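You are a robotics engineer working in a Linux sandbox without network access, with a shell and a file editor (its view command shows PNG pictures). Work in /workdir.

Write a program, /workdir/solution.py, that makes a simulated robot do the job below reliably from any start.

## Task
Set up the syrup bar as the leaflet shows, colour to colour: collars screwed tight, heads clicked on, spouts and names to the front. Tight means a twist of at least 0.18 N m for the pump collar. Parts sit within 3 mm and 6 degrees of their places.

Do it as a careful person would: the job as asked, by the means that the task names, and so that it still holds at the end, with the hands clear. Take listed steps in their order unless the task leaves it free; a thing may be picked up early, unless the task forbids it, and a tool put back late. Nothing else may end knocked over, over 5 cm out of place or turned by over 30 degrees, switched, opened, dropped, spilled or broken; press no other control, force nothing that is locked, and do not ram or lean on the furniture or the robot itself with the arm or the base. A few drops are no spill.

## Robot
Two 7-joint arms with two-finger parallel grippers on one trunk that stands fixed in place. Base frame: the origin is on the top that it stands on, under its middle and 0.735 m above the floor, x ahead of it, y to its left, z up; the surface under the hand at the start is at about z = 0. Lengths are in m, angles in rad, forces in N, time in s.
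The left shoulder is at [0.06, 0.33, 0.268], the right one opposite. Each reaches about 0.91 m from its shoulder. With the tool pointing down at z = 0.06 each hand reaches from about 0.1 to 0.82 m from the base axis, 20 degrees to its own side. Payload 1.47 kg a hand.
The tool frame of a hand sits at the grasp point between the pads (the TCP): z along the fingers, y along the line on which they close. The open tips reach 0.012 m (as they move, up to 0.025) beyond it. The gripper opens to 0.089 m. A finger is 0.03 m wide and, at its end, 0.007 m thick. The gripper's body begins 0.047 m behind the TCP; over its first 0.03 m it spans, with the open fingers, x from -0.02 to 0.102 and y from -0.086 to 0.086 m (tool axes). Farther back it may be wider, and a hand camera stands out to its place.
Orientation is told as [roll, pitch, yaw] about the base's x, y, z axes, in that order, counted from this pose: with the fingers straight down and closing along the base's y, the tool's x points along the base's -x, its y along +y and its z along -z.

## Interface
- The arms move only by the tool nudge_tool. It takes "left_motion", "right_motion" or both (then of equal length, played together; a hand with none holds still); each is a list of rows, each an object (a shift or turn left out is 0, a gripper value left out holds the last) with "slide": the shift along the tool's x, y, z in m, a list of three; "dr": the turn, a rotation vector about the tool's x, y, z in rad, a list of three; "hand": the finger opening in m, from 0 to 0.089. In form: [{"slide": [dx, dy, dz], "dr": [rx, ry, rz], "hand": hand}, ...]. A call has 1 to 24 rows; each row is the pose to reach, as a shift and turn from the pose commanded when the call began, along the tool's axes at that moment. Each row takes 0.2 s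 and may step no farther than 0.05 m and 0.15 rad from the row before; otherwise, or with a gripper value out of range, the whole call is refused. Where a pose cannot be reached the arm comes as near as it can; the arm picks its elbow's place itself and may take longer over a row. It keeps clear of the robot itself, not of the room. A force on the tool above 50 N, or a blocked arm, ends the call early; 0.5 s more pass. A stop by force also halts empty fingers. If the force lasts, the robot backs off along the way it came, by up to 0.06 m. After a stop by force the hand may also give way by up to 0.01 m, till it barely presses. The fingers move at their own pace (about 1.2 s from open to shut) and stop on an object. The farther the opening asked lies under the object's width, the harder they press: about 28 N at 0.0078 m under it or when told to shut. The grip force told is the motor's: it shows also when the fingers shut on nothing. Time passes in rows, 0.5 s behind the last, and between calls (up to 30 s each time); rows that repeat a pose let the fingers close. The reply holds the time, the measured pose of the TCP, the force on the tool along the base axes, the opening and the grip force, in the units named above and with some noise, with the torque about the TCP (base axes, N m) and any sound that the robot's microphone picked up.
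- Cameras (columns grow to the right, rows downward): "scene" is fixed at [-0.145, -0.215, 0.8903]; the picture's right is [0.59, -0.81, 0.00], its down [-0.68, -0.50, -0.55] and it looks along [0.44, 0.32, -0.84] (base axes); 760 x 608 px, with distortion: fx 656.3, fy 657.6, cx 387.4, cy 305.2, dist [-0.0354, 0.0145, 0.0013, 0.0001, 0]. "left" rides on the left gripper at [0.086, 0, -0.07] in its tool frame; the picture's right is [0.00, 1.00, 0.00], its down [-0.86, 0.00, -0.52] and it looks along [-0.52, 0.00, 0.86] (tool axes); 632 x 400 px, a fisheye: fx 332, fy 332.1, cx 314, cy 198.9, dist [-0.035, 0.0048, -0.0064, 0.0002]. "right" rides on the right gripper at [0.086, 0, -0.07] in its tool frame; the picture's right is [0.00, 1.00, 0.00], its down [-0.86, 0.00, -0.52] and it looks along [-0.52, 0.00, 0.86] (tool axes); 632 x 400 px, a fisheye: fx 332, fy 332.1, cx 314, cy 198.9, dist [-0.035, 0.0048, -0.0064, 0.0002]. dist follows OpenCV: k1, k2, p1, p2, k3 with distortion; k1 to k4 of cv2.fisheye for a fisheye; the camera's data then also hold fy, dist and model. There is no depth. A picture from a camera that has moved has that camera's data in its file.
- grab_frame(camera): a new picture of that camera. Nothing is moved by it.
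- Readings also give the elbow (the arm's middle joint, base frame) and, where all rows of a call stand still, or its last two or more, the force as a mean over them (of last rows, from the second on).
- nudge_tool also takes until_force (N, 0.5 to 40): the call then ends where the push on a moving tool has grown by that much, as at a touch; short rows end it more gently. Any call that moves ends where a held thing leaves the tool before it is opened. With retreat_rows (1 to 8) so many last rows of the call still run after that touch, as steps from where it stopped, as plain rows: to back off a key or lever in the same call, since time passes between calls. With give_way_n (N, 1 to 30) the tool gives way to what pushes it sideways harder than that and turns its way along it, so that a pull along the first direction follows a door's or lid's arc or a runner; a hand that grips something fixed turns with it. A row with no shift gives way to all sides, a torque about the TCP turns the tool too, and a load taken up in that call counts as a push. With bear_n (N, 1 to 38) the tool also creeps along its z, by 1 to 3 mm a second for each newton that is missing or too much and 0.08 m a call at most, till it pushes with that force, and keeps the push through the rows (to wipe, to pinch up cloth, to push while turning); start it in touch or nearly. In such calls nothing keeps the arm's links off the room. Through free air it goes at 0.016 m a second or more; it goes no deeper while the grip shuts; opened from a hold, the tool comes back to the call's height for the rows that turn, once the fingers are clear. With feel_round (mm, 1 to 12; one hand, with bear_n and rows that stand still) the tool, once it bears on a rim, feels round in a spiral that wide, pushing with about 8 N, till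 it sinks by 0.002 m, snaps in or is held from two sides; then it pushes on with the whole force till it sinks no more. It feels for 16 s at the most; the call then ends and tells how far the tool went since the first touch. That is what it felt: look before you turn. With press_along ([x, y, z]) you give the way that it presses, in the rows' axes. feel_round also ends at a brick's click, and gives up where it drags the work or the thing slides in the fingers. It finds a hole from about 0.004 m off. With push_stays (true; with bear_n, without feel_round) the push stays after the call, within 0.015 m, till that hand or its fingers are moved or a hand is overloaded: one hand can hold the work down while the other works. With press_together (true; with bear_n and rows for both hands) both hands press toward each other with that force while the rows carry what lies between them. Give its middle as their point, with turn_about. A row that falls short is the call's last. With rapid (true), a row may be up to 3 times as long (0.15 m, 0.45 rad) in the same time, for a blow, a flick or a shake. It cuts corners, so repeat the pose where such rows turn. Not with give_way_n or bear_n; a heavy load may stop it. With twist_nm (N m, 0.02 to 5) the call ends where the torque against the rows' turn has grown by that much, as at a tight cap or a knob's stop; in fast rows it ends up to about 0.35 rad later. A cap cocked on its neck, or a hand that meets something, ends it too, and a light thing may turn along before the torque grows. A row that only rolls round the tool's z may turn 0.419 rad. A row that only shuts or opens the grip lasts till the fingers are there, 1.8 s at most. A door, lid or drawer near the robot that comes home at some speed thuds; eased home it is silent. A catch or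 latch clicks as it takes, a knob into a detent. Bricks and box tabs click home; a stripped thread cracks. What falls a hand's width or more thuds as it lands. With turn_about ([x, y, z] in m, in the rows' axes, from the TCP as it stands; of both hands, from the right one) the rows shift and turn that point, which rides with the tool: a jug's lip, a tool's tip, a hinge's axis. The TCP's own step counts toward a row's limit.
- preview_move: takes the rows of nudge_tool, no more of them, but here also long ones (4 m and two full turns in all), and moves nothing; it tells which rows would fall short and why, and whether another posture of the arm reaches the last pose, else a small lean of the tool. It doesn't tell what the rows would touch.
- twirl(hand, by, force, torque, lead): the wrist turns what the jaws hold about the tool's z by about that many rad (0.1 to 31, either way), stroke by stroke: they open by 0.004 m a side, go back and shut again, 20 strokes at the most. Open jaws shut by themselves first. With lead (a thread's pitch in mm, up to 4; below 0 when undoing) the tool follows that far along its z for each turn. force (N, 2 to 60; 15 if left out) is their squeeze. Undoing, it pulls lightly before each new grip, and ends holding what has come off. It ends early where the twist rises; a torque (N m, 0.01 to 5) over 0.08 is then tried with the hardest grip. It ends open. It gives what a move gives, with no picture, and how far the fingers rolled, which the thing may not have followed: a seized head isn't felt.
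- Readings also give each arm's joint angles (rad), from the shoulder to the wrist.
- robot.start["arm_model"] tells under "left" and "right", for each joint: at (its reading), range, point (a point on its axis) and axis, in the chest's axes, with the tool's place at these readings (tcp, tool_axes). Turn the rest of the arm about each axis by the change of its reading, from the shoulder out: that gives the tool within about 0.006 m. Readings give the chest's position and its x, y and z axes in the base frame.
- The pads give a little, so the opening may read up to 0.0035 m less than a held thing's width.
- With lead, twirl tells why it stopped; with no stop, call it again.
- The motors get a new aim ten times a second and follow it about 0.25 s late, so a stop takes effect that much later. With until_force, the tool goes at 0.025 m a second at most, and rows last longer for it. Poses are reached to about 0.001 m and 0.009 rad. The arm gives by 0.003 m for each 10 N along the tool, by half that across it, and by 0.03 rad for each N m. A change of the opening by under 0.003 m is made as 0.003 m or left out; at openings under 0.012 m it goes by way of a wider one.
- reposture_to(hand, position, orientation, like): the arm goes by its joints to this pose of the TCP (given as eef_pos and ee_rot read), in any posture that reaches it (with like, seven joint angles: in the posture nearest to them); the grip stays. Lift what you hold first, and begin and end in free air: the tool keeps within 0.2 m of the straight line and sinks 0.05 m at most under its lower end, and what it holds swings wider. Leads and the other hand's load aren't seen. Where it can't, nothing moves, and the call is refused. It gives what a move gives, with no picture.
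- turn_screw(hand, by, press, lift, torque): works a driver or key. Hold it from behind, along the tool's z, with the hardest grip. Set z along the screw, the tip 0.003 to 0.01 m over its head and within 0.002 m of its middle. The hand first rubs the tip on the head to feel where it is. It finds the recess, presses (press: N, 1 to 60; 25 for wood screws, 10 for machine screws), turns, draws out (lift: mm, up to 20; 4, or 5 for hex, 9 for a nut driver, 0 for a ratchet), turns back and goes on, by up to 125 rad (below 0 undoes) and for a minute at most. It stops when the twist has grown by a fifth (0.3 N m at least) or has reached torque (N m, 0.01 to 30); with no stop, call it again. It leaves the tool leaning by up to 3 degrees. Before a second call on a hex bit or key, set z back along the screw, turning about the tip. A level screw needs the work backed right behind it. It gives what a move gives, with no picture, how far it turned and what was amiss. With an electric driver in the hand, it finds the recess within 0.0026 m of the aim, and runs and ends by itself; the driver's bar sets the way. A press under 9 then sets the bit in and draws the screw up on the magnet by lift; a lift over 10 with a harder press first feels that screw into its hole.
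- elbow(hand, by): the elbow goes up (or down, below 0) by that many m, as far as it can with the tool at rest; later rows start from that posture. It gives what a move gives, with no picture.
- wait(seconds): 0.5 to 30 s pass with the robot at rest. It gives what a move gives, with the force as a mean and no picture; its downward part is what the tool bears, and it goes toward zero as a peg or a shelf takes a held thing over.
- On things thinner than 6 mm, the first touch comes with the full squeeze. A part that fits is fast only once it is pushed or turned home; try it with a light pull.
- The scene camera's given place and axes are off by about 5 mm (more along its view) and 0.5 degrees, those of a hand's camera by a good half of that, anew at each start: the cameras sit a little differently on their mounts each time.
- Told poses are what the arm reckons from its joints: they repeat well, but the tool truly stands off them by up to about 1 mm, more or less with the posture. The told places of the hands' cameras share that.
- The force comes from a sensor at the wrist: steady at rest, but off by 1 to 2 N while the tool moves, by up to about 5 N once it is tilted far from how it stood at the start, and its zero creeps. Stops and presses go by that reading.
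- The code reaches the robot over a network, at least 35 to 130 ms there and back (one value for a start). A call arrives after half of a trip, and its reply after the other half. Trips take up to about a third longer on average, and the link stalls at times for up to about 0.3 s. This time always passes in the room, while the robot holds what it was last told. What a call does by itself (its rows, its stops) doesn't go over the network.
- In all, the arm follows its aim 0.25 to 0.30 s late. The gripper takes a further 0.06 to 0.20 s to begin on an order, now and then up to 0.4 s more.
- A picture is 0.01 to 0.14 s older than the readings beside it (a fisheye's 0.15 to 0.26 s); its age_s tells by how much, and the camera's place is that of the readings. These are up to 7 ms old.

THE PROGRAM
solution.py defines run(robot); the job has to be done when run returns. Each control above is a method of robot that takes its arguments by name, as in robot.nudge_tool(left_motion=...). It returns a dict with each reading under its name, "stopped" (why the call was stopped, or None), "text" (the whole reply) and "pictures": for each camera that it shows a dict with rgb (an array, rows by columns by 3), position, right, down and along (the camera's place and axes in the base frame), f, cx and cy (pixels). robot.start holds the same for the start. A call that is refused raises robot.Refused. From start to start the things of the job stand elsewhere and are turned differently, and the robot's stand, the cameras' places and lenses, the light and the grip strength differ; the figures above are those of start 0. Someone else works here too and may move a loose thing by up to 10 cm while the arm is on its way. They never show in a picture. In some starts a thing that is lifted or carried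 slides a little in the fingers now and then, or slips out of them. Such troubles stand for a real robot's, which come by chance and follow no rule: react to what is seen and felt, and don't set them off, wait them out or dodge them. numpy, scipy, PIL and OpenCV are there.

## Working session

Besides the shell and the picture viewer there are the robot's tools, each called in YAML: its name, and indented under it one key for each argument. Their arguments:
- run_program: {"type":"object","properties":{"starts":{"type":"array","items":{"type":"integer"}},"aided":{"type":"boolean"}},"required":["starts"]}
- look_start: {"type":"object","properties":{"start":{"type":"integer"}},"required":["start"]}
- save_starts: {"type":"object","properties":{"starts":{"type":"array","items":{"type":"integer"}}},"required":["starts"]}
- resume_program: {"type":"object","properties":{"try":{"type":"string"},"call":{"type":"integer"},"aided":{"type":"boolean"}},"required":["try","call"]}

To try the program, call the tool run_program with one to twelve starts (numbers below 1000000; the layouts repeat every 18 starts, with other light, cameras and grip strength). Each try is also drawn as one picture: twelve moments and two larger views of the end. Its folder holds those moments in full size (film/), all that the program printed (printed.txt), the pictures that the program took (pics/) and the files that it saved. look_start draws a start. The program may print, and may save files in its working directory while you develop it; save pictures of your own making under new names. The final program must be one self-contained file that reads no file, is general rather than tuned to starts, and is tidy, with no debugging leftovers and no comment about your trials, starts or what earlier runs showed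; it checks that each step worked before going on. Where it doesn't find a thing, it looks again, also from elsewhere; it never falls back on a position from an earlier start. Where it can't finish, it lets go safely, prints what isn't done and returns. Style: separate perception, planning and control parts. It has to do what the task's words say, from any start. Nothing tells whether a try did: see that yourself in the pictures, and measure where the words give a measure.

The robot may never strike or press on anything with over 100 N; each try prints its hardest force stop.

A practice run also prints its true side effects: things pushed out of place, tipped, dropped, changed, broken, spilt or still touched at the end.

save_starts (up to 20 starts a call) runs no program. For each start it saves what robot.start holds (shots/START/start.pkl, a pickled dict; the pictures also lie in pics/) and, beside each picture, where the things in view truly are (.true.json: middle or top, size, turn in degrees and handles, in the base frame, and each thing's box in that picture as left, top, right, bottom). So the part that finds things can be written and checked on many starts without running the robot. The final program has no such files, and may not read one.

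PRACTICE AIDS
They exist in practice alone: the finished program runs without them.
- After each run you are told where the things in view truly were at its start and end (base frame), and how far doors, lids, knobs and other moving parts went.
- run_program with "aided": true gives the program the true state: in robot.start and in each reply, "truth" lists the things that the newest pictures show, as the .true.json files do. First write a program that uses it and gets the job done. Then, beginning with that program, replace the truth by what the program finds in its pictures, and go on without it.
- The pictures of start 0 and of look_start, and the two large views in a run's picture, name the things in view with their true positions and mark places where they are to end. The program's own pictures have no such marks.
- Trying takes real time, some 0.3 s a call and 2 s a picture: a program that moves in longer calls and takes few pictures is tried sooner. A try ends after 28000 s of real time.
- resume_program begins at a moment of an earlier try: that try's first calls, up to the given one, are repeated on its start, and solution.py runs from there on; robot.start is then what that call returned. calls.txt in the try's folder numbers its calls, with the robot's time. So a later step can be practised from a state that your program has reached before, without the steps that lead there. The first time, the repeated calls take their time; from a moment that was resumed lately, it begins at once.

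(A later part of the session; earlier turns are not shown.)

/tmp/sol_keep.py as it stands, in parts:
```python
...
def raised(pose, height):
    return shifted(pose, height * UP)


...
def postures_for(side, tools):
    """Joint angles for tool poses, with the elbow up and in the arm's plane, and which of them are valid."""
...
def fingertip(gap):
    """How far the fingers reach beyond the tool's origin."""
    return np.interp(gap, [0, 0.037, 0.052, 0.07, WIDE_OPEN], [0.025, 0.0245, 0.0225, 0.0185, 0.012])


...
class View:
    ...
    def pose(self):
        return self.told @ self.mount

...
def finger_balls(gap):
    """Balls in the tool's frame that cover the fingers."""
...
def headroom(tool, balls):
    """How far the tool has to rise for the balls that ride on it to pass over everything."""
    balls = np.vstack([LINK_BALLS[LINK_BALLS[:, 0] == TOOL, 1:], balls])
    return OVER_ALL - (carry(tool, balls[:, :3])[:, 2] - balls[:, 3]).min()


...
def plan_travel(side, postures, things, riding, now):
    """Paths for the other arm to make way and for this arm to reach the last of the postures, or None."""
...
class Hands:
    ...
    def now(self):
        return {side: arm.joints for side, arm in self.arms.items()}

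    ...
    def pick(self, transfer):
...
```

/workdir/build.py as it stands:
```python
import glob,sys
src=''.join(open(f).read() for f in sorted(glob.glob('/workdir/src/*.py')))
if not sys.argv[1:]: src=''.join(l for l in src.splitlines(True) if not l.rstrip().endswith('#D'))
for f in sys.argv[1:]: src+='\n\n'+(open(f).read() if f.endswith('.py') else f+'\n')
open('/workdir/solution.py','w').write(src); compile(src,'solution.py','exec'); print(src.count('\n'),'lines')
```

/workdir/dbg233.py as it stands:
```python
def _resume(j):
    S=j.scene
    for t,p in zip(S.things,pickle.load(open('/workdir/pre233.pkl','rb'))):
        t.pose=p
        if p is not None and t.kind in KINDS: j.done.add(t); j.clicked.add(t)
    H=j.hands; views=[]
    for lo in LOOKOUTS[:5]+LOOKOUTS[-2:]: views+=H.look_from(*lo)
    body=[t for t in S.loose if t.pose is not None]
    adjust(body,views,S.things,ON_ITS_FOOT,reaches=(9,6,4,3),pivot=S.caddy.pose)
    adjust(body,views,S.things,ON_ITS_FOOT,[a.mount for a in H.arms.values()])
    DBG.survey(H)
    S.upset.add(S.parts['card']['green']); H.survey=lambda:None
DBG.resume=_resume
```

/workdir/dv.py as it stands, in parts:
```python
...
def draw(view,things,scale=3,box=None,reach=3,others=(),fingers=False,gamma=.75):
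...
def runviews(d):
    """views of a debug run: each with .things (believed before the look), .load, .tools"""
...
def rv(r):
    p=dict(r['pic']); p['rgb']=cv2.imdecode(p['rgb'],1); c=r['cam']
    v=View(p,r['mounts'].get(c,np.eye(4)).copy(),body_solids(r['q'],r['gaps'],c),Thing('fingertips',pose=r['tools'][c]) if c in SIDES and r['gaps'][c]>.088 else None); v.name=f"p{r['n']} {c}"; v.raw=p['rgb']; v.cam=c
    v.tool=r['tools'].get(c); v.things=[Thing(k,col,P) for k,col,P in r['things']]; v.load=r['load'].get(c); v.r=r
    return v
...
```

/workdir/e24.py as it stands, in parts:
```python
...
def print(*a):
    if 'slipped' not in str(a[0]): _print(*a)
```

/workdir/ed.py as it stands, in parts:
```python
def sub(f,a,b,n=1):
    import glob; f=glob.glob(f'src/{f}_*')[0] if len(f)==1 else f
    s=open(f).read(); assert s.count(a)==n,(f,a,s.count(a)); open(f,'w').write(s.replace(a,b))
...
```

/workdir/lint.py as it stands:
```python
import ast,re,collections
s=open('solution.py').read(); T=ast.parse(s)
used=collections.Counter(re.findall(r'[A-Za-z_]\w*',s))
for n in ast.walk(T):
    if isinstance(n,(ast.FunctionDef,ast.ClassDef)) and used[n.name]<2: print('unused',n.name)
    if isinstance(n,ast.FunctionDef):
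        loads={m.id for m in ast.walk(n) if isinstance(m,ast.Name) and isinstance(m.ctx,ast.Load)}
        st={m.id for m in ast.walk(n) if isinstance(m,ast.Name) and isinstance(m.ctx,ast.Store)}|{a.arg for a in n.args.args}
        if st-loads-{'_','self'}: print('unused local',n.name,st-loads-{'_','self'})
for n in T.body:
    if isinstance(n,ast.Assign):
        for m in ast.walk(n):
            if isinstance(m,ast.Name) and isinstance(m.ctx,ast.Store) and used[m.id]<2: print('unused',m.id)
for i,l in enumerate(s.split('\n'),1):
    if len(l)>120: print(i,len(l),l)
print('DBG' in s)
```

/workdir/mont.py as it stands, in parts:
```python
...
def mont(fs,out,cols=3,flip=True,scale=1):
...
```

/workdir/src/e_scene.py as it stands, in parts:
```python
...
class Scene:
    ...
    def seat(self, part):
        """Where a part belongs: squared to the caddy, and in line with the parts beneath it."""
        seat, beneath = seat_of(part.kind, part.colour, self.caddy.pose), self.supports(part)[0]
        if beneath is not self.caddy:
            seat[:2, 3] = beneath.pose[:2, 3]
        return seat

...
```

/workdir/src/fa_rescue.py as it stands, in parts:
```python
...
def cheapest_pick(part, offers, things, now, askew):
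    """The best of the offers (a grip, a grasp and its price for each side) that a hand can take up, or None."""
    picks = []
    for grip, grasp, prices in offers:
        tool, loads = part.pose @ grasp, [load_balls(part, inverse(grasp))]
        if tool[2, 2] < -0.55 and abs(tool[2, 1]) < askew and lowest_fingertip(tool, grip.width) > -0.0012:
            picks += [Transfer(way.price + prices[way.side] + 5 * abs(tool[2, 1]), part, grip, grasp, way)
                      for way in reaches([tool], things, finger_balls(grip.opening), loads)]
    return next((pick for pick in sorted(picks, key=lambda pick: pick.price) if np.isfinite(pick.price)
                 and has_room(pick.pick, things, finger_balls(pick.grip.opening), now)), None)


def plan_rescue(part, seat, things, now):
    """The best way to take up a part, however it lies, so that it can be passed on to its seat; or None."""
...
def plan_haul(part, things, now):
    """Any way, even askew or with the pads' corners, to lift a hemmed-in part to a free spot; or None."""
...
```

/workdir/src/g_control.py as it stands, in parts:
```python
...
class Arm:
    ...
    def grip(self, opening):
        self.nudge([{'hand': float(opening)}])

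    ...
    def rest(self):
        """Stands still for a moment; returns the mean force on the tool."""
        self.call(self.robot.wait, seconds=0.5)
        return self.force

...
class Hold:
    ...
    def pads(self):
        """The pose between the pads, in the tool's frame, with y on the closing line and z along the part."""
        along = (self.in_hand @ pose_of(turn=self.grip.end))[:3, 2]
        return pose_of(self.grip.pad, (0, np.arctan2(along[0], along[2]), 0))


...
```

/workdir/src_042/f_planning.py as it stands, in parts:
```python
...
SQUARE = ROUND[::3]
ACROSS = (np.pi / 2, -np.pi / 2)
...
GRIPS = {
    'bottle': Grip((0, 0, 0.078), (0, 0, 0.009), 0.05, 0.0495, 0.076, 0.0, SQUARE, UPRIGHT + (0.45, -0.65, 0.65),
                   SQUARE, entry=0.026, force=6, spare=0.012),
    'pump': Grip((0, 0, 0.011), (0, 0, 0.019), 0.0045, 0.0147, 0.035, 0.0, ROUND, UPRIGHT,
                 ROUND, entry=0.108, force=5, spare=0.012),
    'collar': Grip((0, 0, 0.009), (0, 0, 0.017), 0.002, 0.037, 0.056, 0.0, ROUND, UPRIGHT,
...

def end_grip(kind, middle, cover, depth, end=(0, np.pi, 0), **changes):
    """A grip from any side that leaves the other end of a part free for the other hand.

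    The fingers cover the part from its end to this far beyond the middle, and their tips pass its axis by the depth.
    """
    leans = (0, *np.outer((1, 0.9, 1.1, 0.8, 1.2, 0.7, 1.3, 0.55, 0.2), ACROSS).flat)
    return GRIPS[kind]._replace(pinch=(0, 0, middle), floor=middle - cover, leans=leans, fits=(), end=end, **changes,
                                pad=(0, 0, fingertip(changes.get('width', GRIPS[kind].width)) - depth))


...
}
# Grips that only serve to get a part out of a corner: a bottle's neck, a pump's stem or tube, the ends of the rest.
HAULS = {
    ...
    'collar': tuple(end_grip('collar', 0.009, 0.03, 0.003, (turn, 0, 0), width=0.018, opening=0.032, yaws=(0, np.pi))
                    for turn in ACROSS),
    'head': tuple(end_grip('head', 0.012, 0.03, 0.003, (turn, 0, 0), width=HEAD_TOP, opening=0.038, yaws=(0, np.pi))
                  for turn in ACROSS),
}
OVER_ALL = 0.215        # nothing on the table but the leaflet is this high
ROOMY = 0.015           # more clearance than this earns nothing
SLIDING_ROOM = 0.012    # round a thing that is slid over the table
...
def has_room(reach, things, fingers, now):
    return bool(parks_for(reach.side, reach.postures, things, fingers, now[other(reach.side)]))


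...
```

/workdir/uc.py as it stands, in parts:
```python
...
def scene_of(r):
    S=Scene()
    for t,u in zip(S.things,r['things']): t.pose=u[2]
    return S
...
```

```bash
cd /workdir && cat > x4.py <<'E'
from uc import *
R={r['n']:r for r in runviews('043_start233')}
r=R[25]; S=scene_of(r); card=S.parts['card']['green']
ims=[draw(rv(R[n]),[scene_of(R[n]).parts['card']['green']],2) for n in (22,25)]
mont(ims,'v/a.png',2,False,.7)
q=r['q']; now=dict(q); 
up=raised(r['tools']['left'],headroom(r['tools']['left'],finger_balls(.063))); now['left']=postures_for('left',[up])[0][0]
print(now)
for f in (lambda:plan_rescue(card,S.seat(card),S.things,now),lambda:plan_haul(card,S.things,now)):
    t=f(); print(t and (t.price,t.pick.side,t.pick.postures[[0,-1]],(card.pose@t.grasp)[:3,2]))
    if t: print(plan_travel(t.pick.side,t.pick.postures,S.things,finger_balls(t.grip.opening),now))
E
python3 x4.py
```

```text
{'left': array([-0.25, -0.72,  0.  ,  2.6 ,  0.06,  1.73,  0.12]), 'right': array([-0.77, -0.54, -0.02,  1.98, -0.01,  1.7 ,  0.01])}
(np.float64(19.379266410296182), 'right', array([[ 1.37,  0.93,  0.  ,  1.25, -0.  ,  0.96, -0.58],
       [ 1.37,  0.81,  0.  ,  0.76, -0.  ,  1.57, -0.58]]), array([ 0.,  0., -1.]))
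None
(np.float64(2.344843609618519), 'left', array([[-0.21, -0.38,  0.  ,  3.08,  0.08,  0.75,  0.11],
       [-0.23, -0.89,  0.  ,  2.6 ,  0.05,  1.74,  0.15]]), array([-0.29, -0.12, -0.95]))
([], [array([-0.23, -0.89,  0.  ,  2.6 ,  0.05,  1.74,  0.15])])
```

View /workdir/v/a.png

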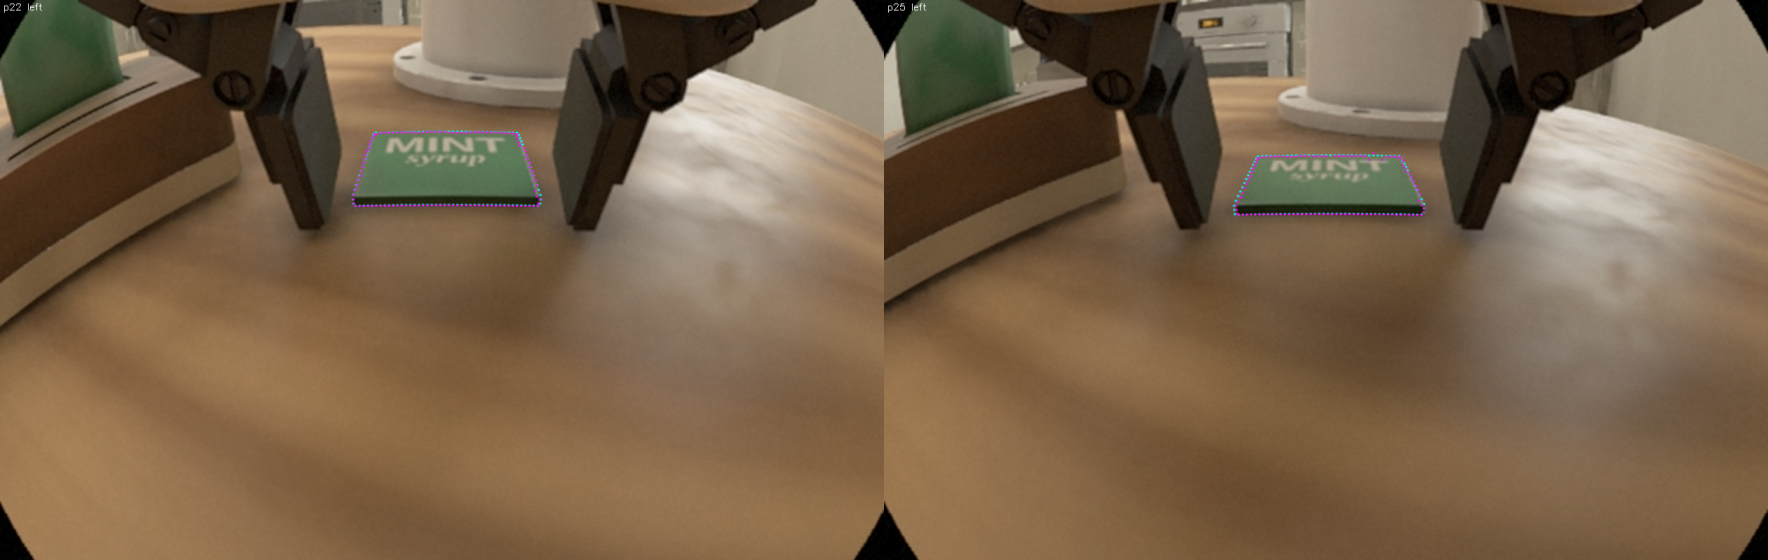

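```bash
cd /workdir && cp src_042/fa_rescue.py src/ && python3 - <<'E'
from ed import *
sub('src/fa_rescue.py','''    return next((pick for pick in sorted(picks, key=lambda pick: pick.price) if np.isfinite(pick.price)
                 and has_room(pick.pick, things, finger_balls(pick.grip.opening), now)), None)
''','''    roomy = (pick for pick in sorted(picks, key=lambda pick: pick.price)
             if np.isfinite(pick.price) and has_room(pick.pick, things, finger_balls(pick.grip.opening), now))
    return next((pick for pick in itertools.islice(roomy, 10)
                 if plan_travel(pick.pick.side, pick.pick.postures, things, finger_balls(pick.grip.opening), now)), None)
''')
sub('src/f_planning.py','''def end_grip(kind, middle, cover, depth, end=(0, np.pi, 0), **changes):''','''def end_grip(kind, middle, cover, depth, end=(0, np.pi, 0), corner=0.0, **changes):''')
sub('src/f_planning.py','''pad=(0, 0, fingertip(changes.get('width', GRIPS[kind].width)) - depth))''','''pad=(corner, 0, fingertip(changes.get('width', GRIPS[kind].width)) - depth))''')
sub('src/f_planning.py','''                  for turn in ACROSS),
}
OVER_ALL''','''                  for turn in ACROSS),
    'card': tuple(end_grip('card', 0.023, 0.04, 0.002, (0, turn, 0), corner, yaws=ACROSS, width=width - 0.002,
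                           opening=width + 0.009, squeeze=width - 0.006)
                  for corner in (-0.015, 0.015) for turn, width in zip(SQUARE, (0.052, 0.046) * 2)),
}
OVER_ALL''')
sub('src/f_planning.py','''# Grips that only serve to get a part out of a corner: a bottle's neck, a pump's stem or tube, the ends of the rest.''','''# Grips that only serve to get a part out of a tight spot: a bottle's neck, a pump's stem or tube, the ends of a collar
# or a head, and a card's edges with the corners of the pads.''')
E
python3 build.py dbg.py dbg233.py 'DBG.STOP=8' && time python3 x4.py
```

```text
2559 lines
{'left': array([-0.25, -0.72,  0.  ,  2.6 ,  0.06,  1.73,  0.12]), 'right': array([-0.77, -0.54, -0.02,  1.98, -0.01,  1.7 ,  0.01])}
None
(np.float64(0.2833619951825172), 'left', array([[-0.25, -0.03,  0.  ,  2.84,  0.1 ,  1.04,  0.05],
       [-0.27, -0.6 ,  0.  ,  2.49,  0.08,  1.95,  0.12]]), array([-0.6 , -0.24, -0.76]))
([], [array([-0.27, -0.6 ,  0.  ,  2.49,  0.08,  1.95,  0.12])])
real	0m6.956s
user	0m6.804s
sys	0m0.352s
```

resume_program:
  try: "042_start233"
  call: 831
  aided: true

```text
start 233: the program ran to its end; ended at 2322 s after 478 calls; force stops 0; side effects: none; picture: runs/044_start233/film.png
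truly, at the start (base frame, m): syrup caddy middle [0.313, 0.19, 0.02], turned 173.0 degrees; yellow syrup bottle middle [0.156, 0.506, 0.061], turned 29.0 degrees; yellow syrup pump middle [0.386, 0.464, 0.088], turned -86.0 degrees; yellow name card middle [0.435, -0.099, 0.028], turned -85.0 degrees; red syrup bottle middle [0.564, 0.444, 0.061], turned -3.0 degrees; red syrup pump middle [0.377, 0.588, 0.088], turned -86.0 degrees; red name card middle [0.443, -0.179, 0.028], turned -85.0 degrees; green syrup bottle middle [0.397, 0.316, 0.061], turned 96.0 degrees; green syrup pump middle [0.382, 0.526, 0.088], turned -86.0 degrees; green name card middle [0.428, -0.02, 0.028], turned -85.0 degrees; pump collar middle [0.222, 0.046, 0.009], turned 155.0 degrees; yellow pump head middle [0.277, -0.029, 0.012], turned -111.0 degrees; pump collar middle [0.133, 0.025, 0.009], turned 173.0 degrees; red pump head middle [0.414, 0.061, 0.012], turned -107.0 degrees; pump collar middle [0.183, -0.074, 0.009], turned -73.0 degrees; green pump head middle [0.3, 0.036, 0.012], turned -103.0 degrees
truly, at the end (base frame, m): syrup caddy middle [0.314, 0.189, 0.02], turned 162.0 degrees; yellow syrup bottle middle [0.384, 0.147, 0.075], turned 73.0 degrees; yellow syrup pump middle [0.385, 0.147, 0.104], turned -72.0 degrees; yellow name card middle [0.401, 0.199, 0.047], turned 162.0 degrees; red syrup bottle middle [0.308, 0.172, 0.075], turned -106.0 degrees; red syrup pump middle [0.308, 0.171, 0.104], turned -127.0 degrees; red name card middle [0.326, 0.224, 0.047], turned 162.0 degrees; green syrup bottle middle [0.233, 0.197, 0.075], turned -18.0 degrees; green syrup pump middle [0.233, 0.197, 0.104], turned -101.0 degrees; green name card middle [0.249, 0.251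, 0.047], turned 163.0 degrees; pump collar middle [0.233, 0.197, 0.132], turned 168.0 degrees; yellow pump head middle [0.39, 0.162, 0.181], turned 161.0 degrees; pump collar middle [0.384, 0.147, 0.132], turned 143.0 degrees; red pump head middle [0.313, 0.187, 0.18], turned 163.0 degrees; pump collar middle [0.308, 0.172, 0.132], turned -17.0 degrees; green pump head middle [0.238, 0.212, 0.181], turned 163.0 degrees
Trouble: the green card was hemmed in
Trouble: not where it was: yellow pump
Trouble: out of sight or reach: yellow pump
Trouble: not where it was: yellow pump
Trouble: not where it was: yellow pump
Trouble: not where it was: yellow pump
Trouble: not where it was: yellow pump
Trouble: not where it was: yellow pump
Giving up: not where it was: yellow pump
Not done: yellow pump
done 14 pictures 100 cpu 72
```

```bash
cd /workdir && cut -c1-230 runs/044_start233/log.txt
```

```text
 1557 p6   survey ['green card'] [array([ 0.9,  2.6, -1.1]), array([ 0.6,  0.7, -1.2])]
 1620 p17  spot green card [0.188 0.344 0.005] 0.49
 1646 p19  marks green card [0.1  0.02 0.1  0.39]
 1646 p19  found green card 0.88 [206.5 351.1   1.5] 90  err [ 0.2  0.5 -0.5] true 112.0 90
 1669 p20     fit green card 0.00/0.00 [206.5 351.1   1.5] 112.1 90.0  err [ 0.2  0.5 -0.5] true 112.0 90
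 1680 p21     fit green card 0.64/1.00 [208.8 350.9   1.5] 112.1 90.0  err [ 2.5  0.2 -0.5] true 112.0 90
 1683 p22     fit green card 0.55/1.00 [208.9 350.9   1.5] 112.1 90.0  err [ 2.6  0.3 -0.5] true 112.0 90
 1685 p22  took green card l [189.9 342.8  27.2] F [-1.  -0.8 -0.5] gap 0.0521 q [-0.2 -0.  -0.   2.8  0.1  1.   0.1]
 1687 p22  MOVED green name card [0.185, 0.342, 0.002] -> [0.184, 0.34, 0.032] 112.0 90
 1687 p22  sidestep [15. 26.  0.]
 1689 p22  MOVED green name card [0.184, 0.34, 0.032] -> [0.2, 0.367, 0.031] 112.0 90
 1691 p22  MOVED green name card [0.2, 0.367, 0.031] -> [0.198, 0.366, 0.242] 112.0 90
 1693 p22  MOVED green name card [0.198, 0.366, 0.242] -> [0.2, 0.495, 0.264] -180.0 90
 1703 p22  MOVED green name card [0.2, 0.495, 0.264] -> [0.2, 0.494, 0.052] 180.0 90
 1708 p22  MOVED green name card [0.2, 0.494, 0.052] -> [0.2, 0.494, 0.007] 180.0 90
 1709 p22  MOVED green name card [0.2, 0.494, 0.007] -> [0.2, 0.495, 0.002] -180.0 90
 1711 p22  TROUBLE <run_path>.Trouble: the green card was hemmed in
 1763 p33  spot green card [0.2   0.496 0.005] 0.51
 1805 p36  marks green card [0.1  0.44 0.1  0.02]
 1805 p36  found green card 0.82 [200.3 518.9   1.5] 90  err [ 0.2  0.9 -0.5] true -180.0 90
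 1815 p37     fit green card 0.97/1.00 [200.5 518.4   1.5] 179.9 90.0  err [ 0.4  0.4 -0.5] true -180.0 90
 1826 p38     fit green card 0.92/1.00 [201.  518.2   1.5] 179.9 90.0  err [ 1.   0.2 -0.5] true -180.0 90
 1828 p39     fit green card 0.87/1.00 [201.1 518.2   1.5] 179.9 90.0  err [ 1.1  0.2 -0.5] true -180.0 90
 1830 p39  took green card l [204.8 496.3  23.8] F [ 0.2 -0.6  2.1] gap 0.046 q [-0.8 -0.4 -0.1  3.1 -0.1  0.4 -0.8]
 1832 p39  MOVED green name card [0.2, 0.495, 0.002] -> [0.2, 0.495, 0.031] -180.0 90
 1832 p39  sidestep [0. 0. 0.]
 1835 p39  MOVED green name card [0.2, 0.495, 0.031] -> [0.2, 0.496, 0.241] -180.0 90
 1840 p39  MOVED green name card [0.2, 0.496, 0.241] -> [0.385, 0.288, 0.278] 101.0 108
 1841 p39  MOVED green name card [0.385, 0.288, 0.278] -> [0.289, -0.012, 0.344] 29.0 135
 1848 p41     shown green card 0.93/0.81 [298.2 -25.2 360.6] 28.5 134.6  err [-1.1  0.2  0.5] true 29.0 135 inh [-4.5 -0.2 21.8]
 1848 p41  marks green card [0.53 0.1  0.04 0.1 ]
 1853 p42     shown green card 0.95/0.88 [298.3 -25.2 360.6] 28.6 134.7  err [-1.1  0.2  0.4] true 29.0 135 inh [-4.5 -0.2 21.8]
 1853 p42  marks green card [0.54 0.1  0.04 0.1 ]
 1859 p42  passed green card r [300.9 -28.8 364.2] F [ 1.  -0.2 -0.6] gap 0.0521 q [ 0.3 -0.3  0.1  2.2  0.8  1.5 -1.7]
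 1872 p42  MOVED green name card [0.289, -0.012, 0.344] -> [0.311, 0.009, 0.365] -2.0 132
 1873 p42  MOVED green name card [0.311, 0.009, 0.365] -> [0.327, -0.025, 0.414] -28.0 113
 1879 p44     shown green card 0.89/0.85 [317.3 -42.7 423.1] -28.5 112.7  err [-0.3  0.3  0.2] true -28.0 113 inh [-0.   0.1 29.3]
 1879 p44  marks green card [0.5  0.1  0.05 0.1 ]
 1884 p45     shown green card 0.72/0.86 [318.1 -43.2 423.1] -28.5 112.7  err [ 0.5 -0.1  0.2] true -28.0 113 inh [-0.   0.1 29.3]
 1884 p45  marks green card [0.45 0.1  0.05 0.1 ]
 1891 p45  passed green card l [341.   -0.3 418.9] F [-1.1 -0.7 -0.6] gap 0.0521 q [ 0.1 -0.2  0.2  2.   1.1  1.7 -1.8]
 1899 p45  MOVED green name card [0.327, -0.025, 0.414] -> [0.254, 0.017, 0.358] 2.0 67
 1908 p48     shown green card 0.95/0.98 [278.   82.1 330.7] 50.2 15.6  err [ 0.3  1.1 -1.2] true 50.0 15 inh [ 6.3  0.9 26.6]
 1908 p48  marks green card [0.63 0.1  0.02 0.1 ]
 1908 p48     held green card 1.00/0.00 [278.1  82.1 330.7] 50.2 15.6  err [ 0.4  1.  -1.2] true 50.0 15 inh [ 6.3  0.9 26.6]
 1913 p49     held green card 1.00/0.00 [249.9 251.1 228. ] 161.8 0.0  err [-0.1  0.1 -1. ] true 161.0 1 inh [ 5.8  0.3 27.2]
 1913 p49     fit caddy 0.95/0.04 [314.9 189.5  -0. ] 161.8 0.0  err [ 0.9  0.5 -0. ] true 162.0 0
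 1922 p50     held green card 1.00/0.00 [250.2 251.4  48. ] 161.7 0.0  err [ 0.2 -0.6 -1. ] true 161.0 1 inh [ 6.4 -0.1 26.7]
 1922 p50     fit caddy 0.60/0.72 [314.6 189.9  -0. ] 162.0 0.0  err [ 0.6  0.9 -0. ] true 162.0 0
 1922 p50     slot [ 1.1 -2. ]
 1923 p50  over green card l [254.9 268.3  91.1] F [-0.5 -0.6 -0.7] gap 0.0521 q [-0.4 -0.3  0.   2.9  0.7  1.2  0.4]
 1925 p50  down 15.0 True green card l [255.3 268.6  86. ] F [-0.2 -0.5 -0.1] gap 0.0521 q [-0.4 -0.2  0.   2.9  0.7  1.2  0.4]
 1932 p50     reply stopped in row 3 (left hand): it sank and bears again, or is held from two sides; the commanded pose is now the measured one {}
 1932 p50  felt -1.4 green card l [254.  266.6  69.6] F [-0.5 -0.5 -0.3] gap 0.0521 q [-0.4 -0.1  0.   2.9  0.7  1.2  0.4]
 1936 p51     fit green card 0.94/0.37 [249.8 252.2  22.6] 158.1 0.0  err [ 0.8  1.2 -1.4] true 163.0 2
 1936 p51  verify [-0.3  1.3 -1.4] -3.9 green card
 1944 p52     fit yellow pump 0.07/0.67 [386.5 137.7 136. ] 161.0 0.0  err [ 1.5 -9.3 -0. ] true -72.0 0
 1944 p52  TROUBLE <run_path>.Trouble: not where it was: yellow pump
 2000 p63  spot yellow pump [0.384 0.152 0.175] 0.12
 2039 p66  spot yellow pump [0.324 0.244 0.02 ] 0.06
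 2072 p69  TROUBLE <run_path>.Trouble: out of sight or reach: yellow pump
 2110 p74  found yellow pump [0.1  0.29] [493.7 132.3 120. ] 0  err [108.7 -14.7 -16. ] true -72.0 0
 2116 p75     fit yellow pump 0.00/0.57 [493.7 132.3 120. ] -0.0 0.0  err [108.7 -14.7 -16. ] true -72.0 0
 2116 p75  TROUBLE <run_path>.Trouble: not where it was: yellow pump
 2160 p80  found yellow pump [0.13 0.23] [493.7 132.2 120. ] 0  err [108.7 -14.8 -16. ] true -72.0 0
 2166 p81     fit yellow pump 0.02/1.00 [494.4 132.2 120. ] 0.0 0.0  err [109.4 -14.8 -16. ] true -72.0 0
 2166 p81  TROUBLE <run_path>.Trouble: not where it was: yellow pump
 2209 p86  found yellow pump [0.09 0.29] [492.3 132.6 120. ] 0  err [107.3 -14.4 -16. ] true -72.0 0
 2214 p87     fit yellow pump 0.04/1.00 [491.3 132.5 120. ] -0.1 0.0  err [106.3 -14.5 -16. ] true -72.0 0
 2214 p87  TROUBLE <run_path>.Trouble: not where it was: yellow pump
 2260 p92  found yellow pump [0.12 0.23] [490.3 130.8 120. ] 0  err [105.3 -16.2 -16. ] true -72.0 0
 2264 p93     fit yellow pump 0.00/1.00 [490.3 130.8 120. ] 0.1 0.0  err [105.3 -16.2 -16. ] true -72.0 0
 2264 p93  TROUBLE <run_path>.Trouble: not where it was: yellow pump
 2311 p98  found yellow pump [0.13 0.23] [489.8 130.9 120. ] 0  err [104.8 -16.1 -16. ] true -72.0 0
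 2318 p99     fit yellow pump 0.00/0.57 [489.9 130.8 120. ] 0.2 0.0  err [104.9 -16.2 -16. ] true -72.0 0
 2318 p99  TROUBLE <run_path>.Trouble: not where it was: yellow pump
```

```bash
cd /workdir && python3 build.py && python3 lint.py; awk 'length>120' solution.py; cat mall.sh; time bash mall.sh 2>&1 | tail -25
```

```text
2422 lines
unused __str__
1613 121                  if plan_travel(pick.pick.side, pick.pick.postures, things, finger_balls(pick.grip.opening), now)), None)
False
                 if plan_travel(pick.pick.side, pick.pick.postures, things, finger_balls(pick.grip.opening), now)), None)
cd /workdir; export OMP_NUM_THREADS=1 OPENBLAS_NUM_THREADS=1; (python3 mock.py 0 1 2 3 4 5 6 7 8 > /tmp/a.txt 2>&1 &  python3 mock.py 9 10 11 12 13 14 15 16 17 > /tmp/b.txt 2>&1; wait); cat /tmp/a.txt /tmp/b.txt | grep -v "is set up" | uniq -c
      1 5 drag caddy 0.0 0.45
      1 5 drag rack 0.04 -0.0
      1 5 drag rack 0.04 0.0
      1 5 done 15 time 977 calls 444 looks 105 cpu 74 [] caL2.4
      1 6 done 15 time 788 calls 356 looks 94 cpu 13 [] 
      1 7 drag caddy 0.044 0.23
      1 7 drag caddy 0.023 0.67
      2 7 drag rack 0.08 0.0
      1 7 done 15 time 998 calls 451 looks 113 cpu 70 [] 
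      1 8 done 15 time 862 calls 390 looks 97 cpu 14 [] boL2.0
      1 9 done 15 time 891 calls 393 looks 94 cpu 18 [] 
      1 10 drag rack 0.12 -0.0
      1 10 drag rack 0.12 0.0
      1 10 done 15 time 875 calls 393 looks 103 cpu 25 [] 
      1 11 drag caddy 0.0 0.45
      2 11 drag rack 0.08 0.0
      1 11 done 15 time 929 calls 424 looks 108 cpu 44 [] 
      1 12 done 15 time 861 calls 392 looks 97 cpu 18 [] boL1.9
      1 13 done 15 time 882 calls 401 looks 100 cpu 23 [] coL5.5
      1 14 drag caddy 0.044 -0.0
      1 14 done 15 time 863 calls 387 looks 99 cpu 27 [] 
      1 15 done 15 time 835 calls 384 looks 100 cpu 15 [] 
      1 16 done 15 time 813 calls 369 looks 94 cpu 14 [] 
      1 17 drag caddy 0.0 0.23
      1 17 done 15 time 868 calls 391 looks 102 cpu 26 [] 
real	6m4.123s
user	8m33.248s
sys	0m0.967s
```

```bash
cd /workdir && grep -c "done 15" /tmp/a.txt /tmp/b.txt; python3 - <<'E'
from ed import *
sub('src/fa_rescue.py','''    return next((pick for pick in itertools.islice(roomy, 10)
                 if plan_travel(pick.pick.side, pick.pick.postures, things, finger_balls(pick.grip.opening), now)), None)
''','''    for pick in itertools.islice(roomy, 10):
        if plan_travel(pick.pick.side, pick.pick.postures, things, finger_balls(pick.grip.opening), now):
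            return pick
    return None
''')
E
python3 build.py && python3 lint.py; python3 x4.py | head -5; cp solution.py solution_045.txt; rm -rf src_045; cp -r src src_045
```

```text
/tmp/a.txt:9
/tmp/b.txt:9
2424 lines
unused __str__
False
{'left': array([-0.25, -0.72,  0.  ,  2.6 ,  0.06,  1.73,  0.12]), 'right': array([-0.77, -0.54, -0.02,  1.98, -0.01,  1.7 ,  0.01])}
None
(np.float64(0.2833619951825172), 'left', array([[-0.25, -0.03,  0.  ,  2.84,  0.1 ,  1.04,  0.05],
       [-0.27, -0.6 ,  0.  ,  2.49,  0.08,  1.95,  0.12]]), array([-0.6 , -0.24, -0.76]))
([], [array([-0.27, -0.6 ,  0.  ,  2.49,  0.08,  1.95,  0.12])])
```

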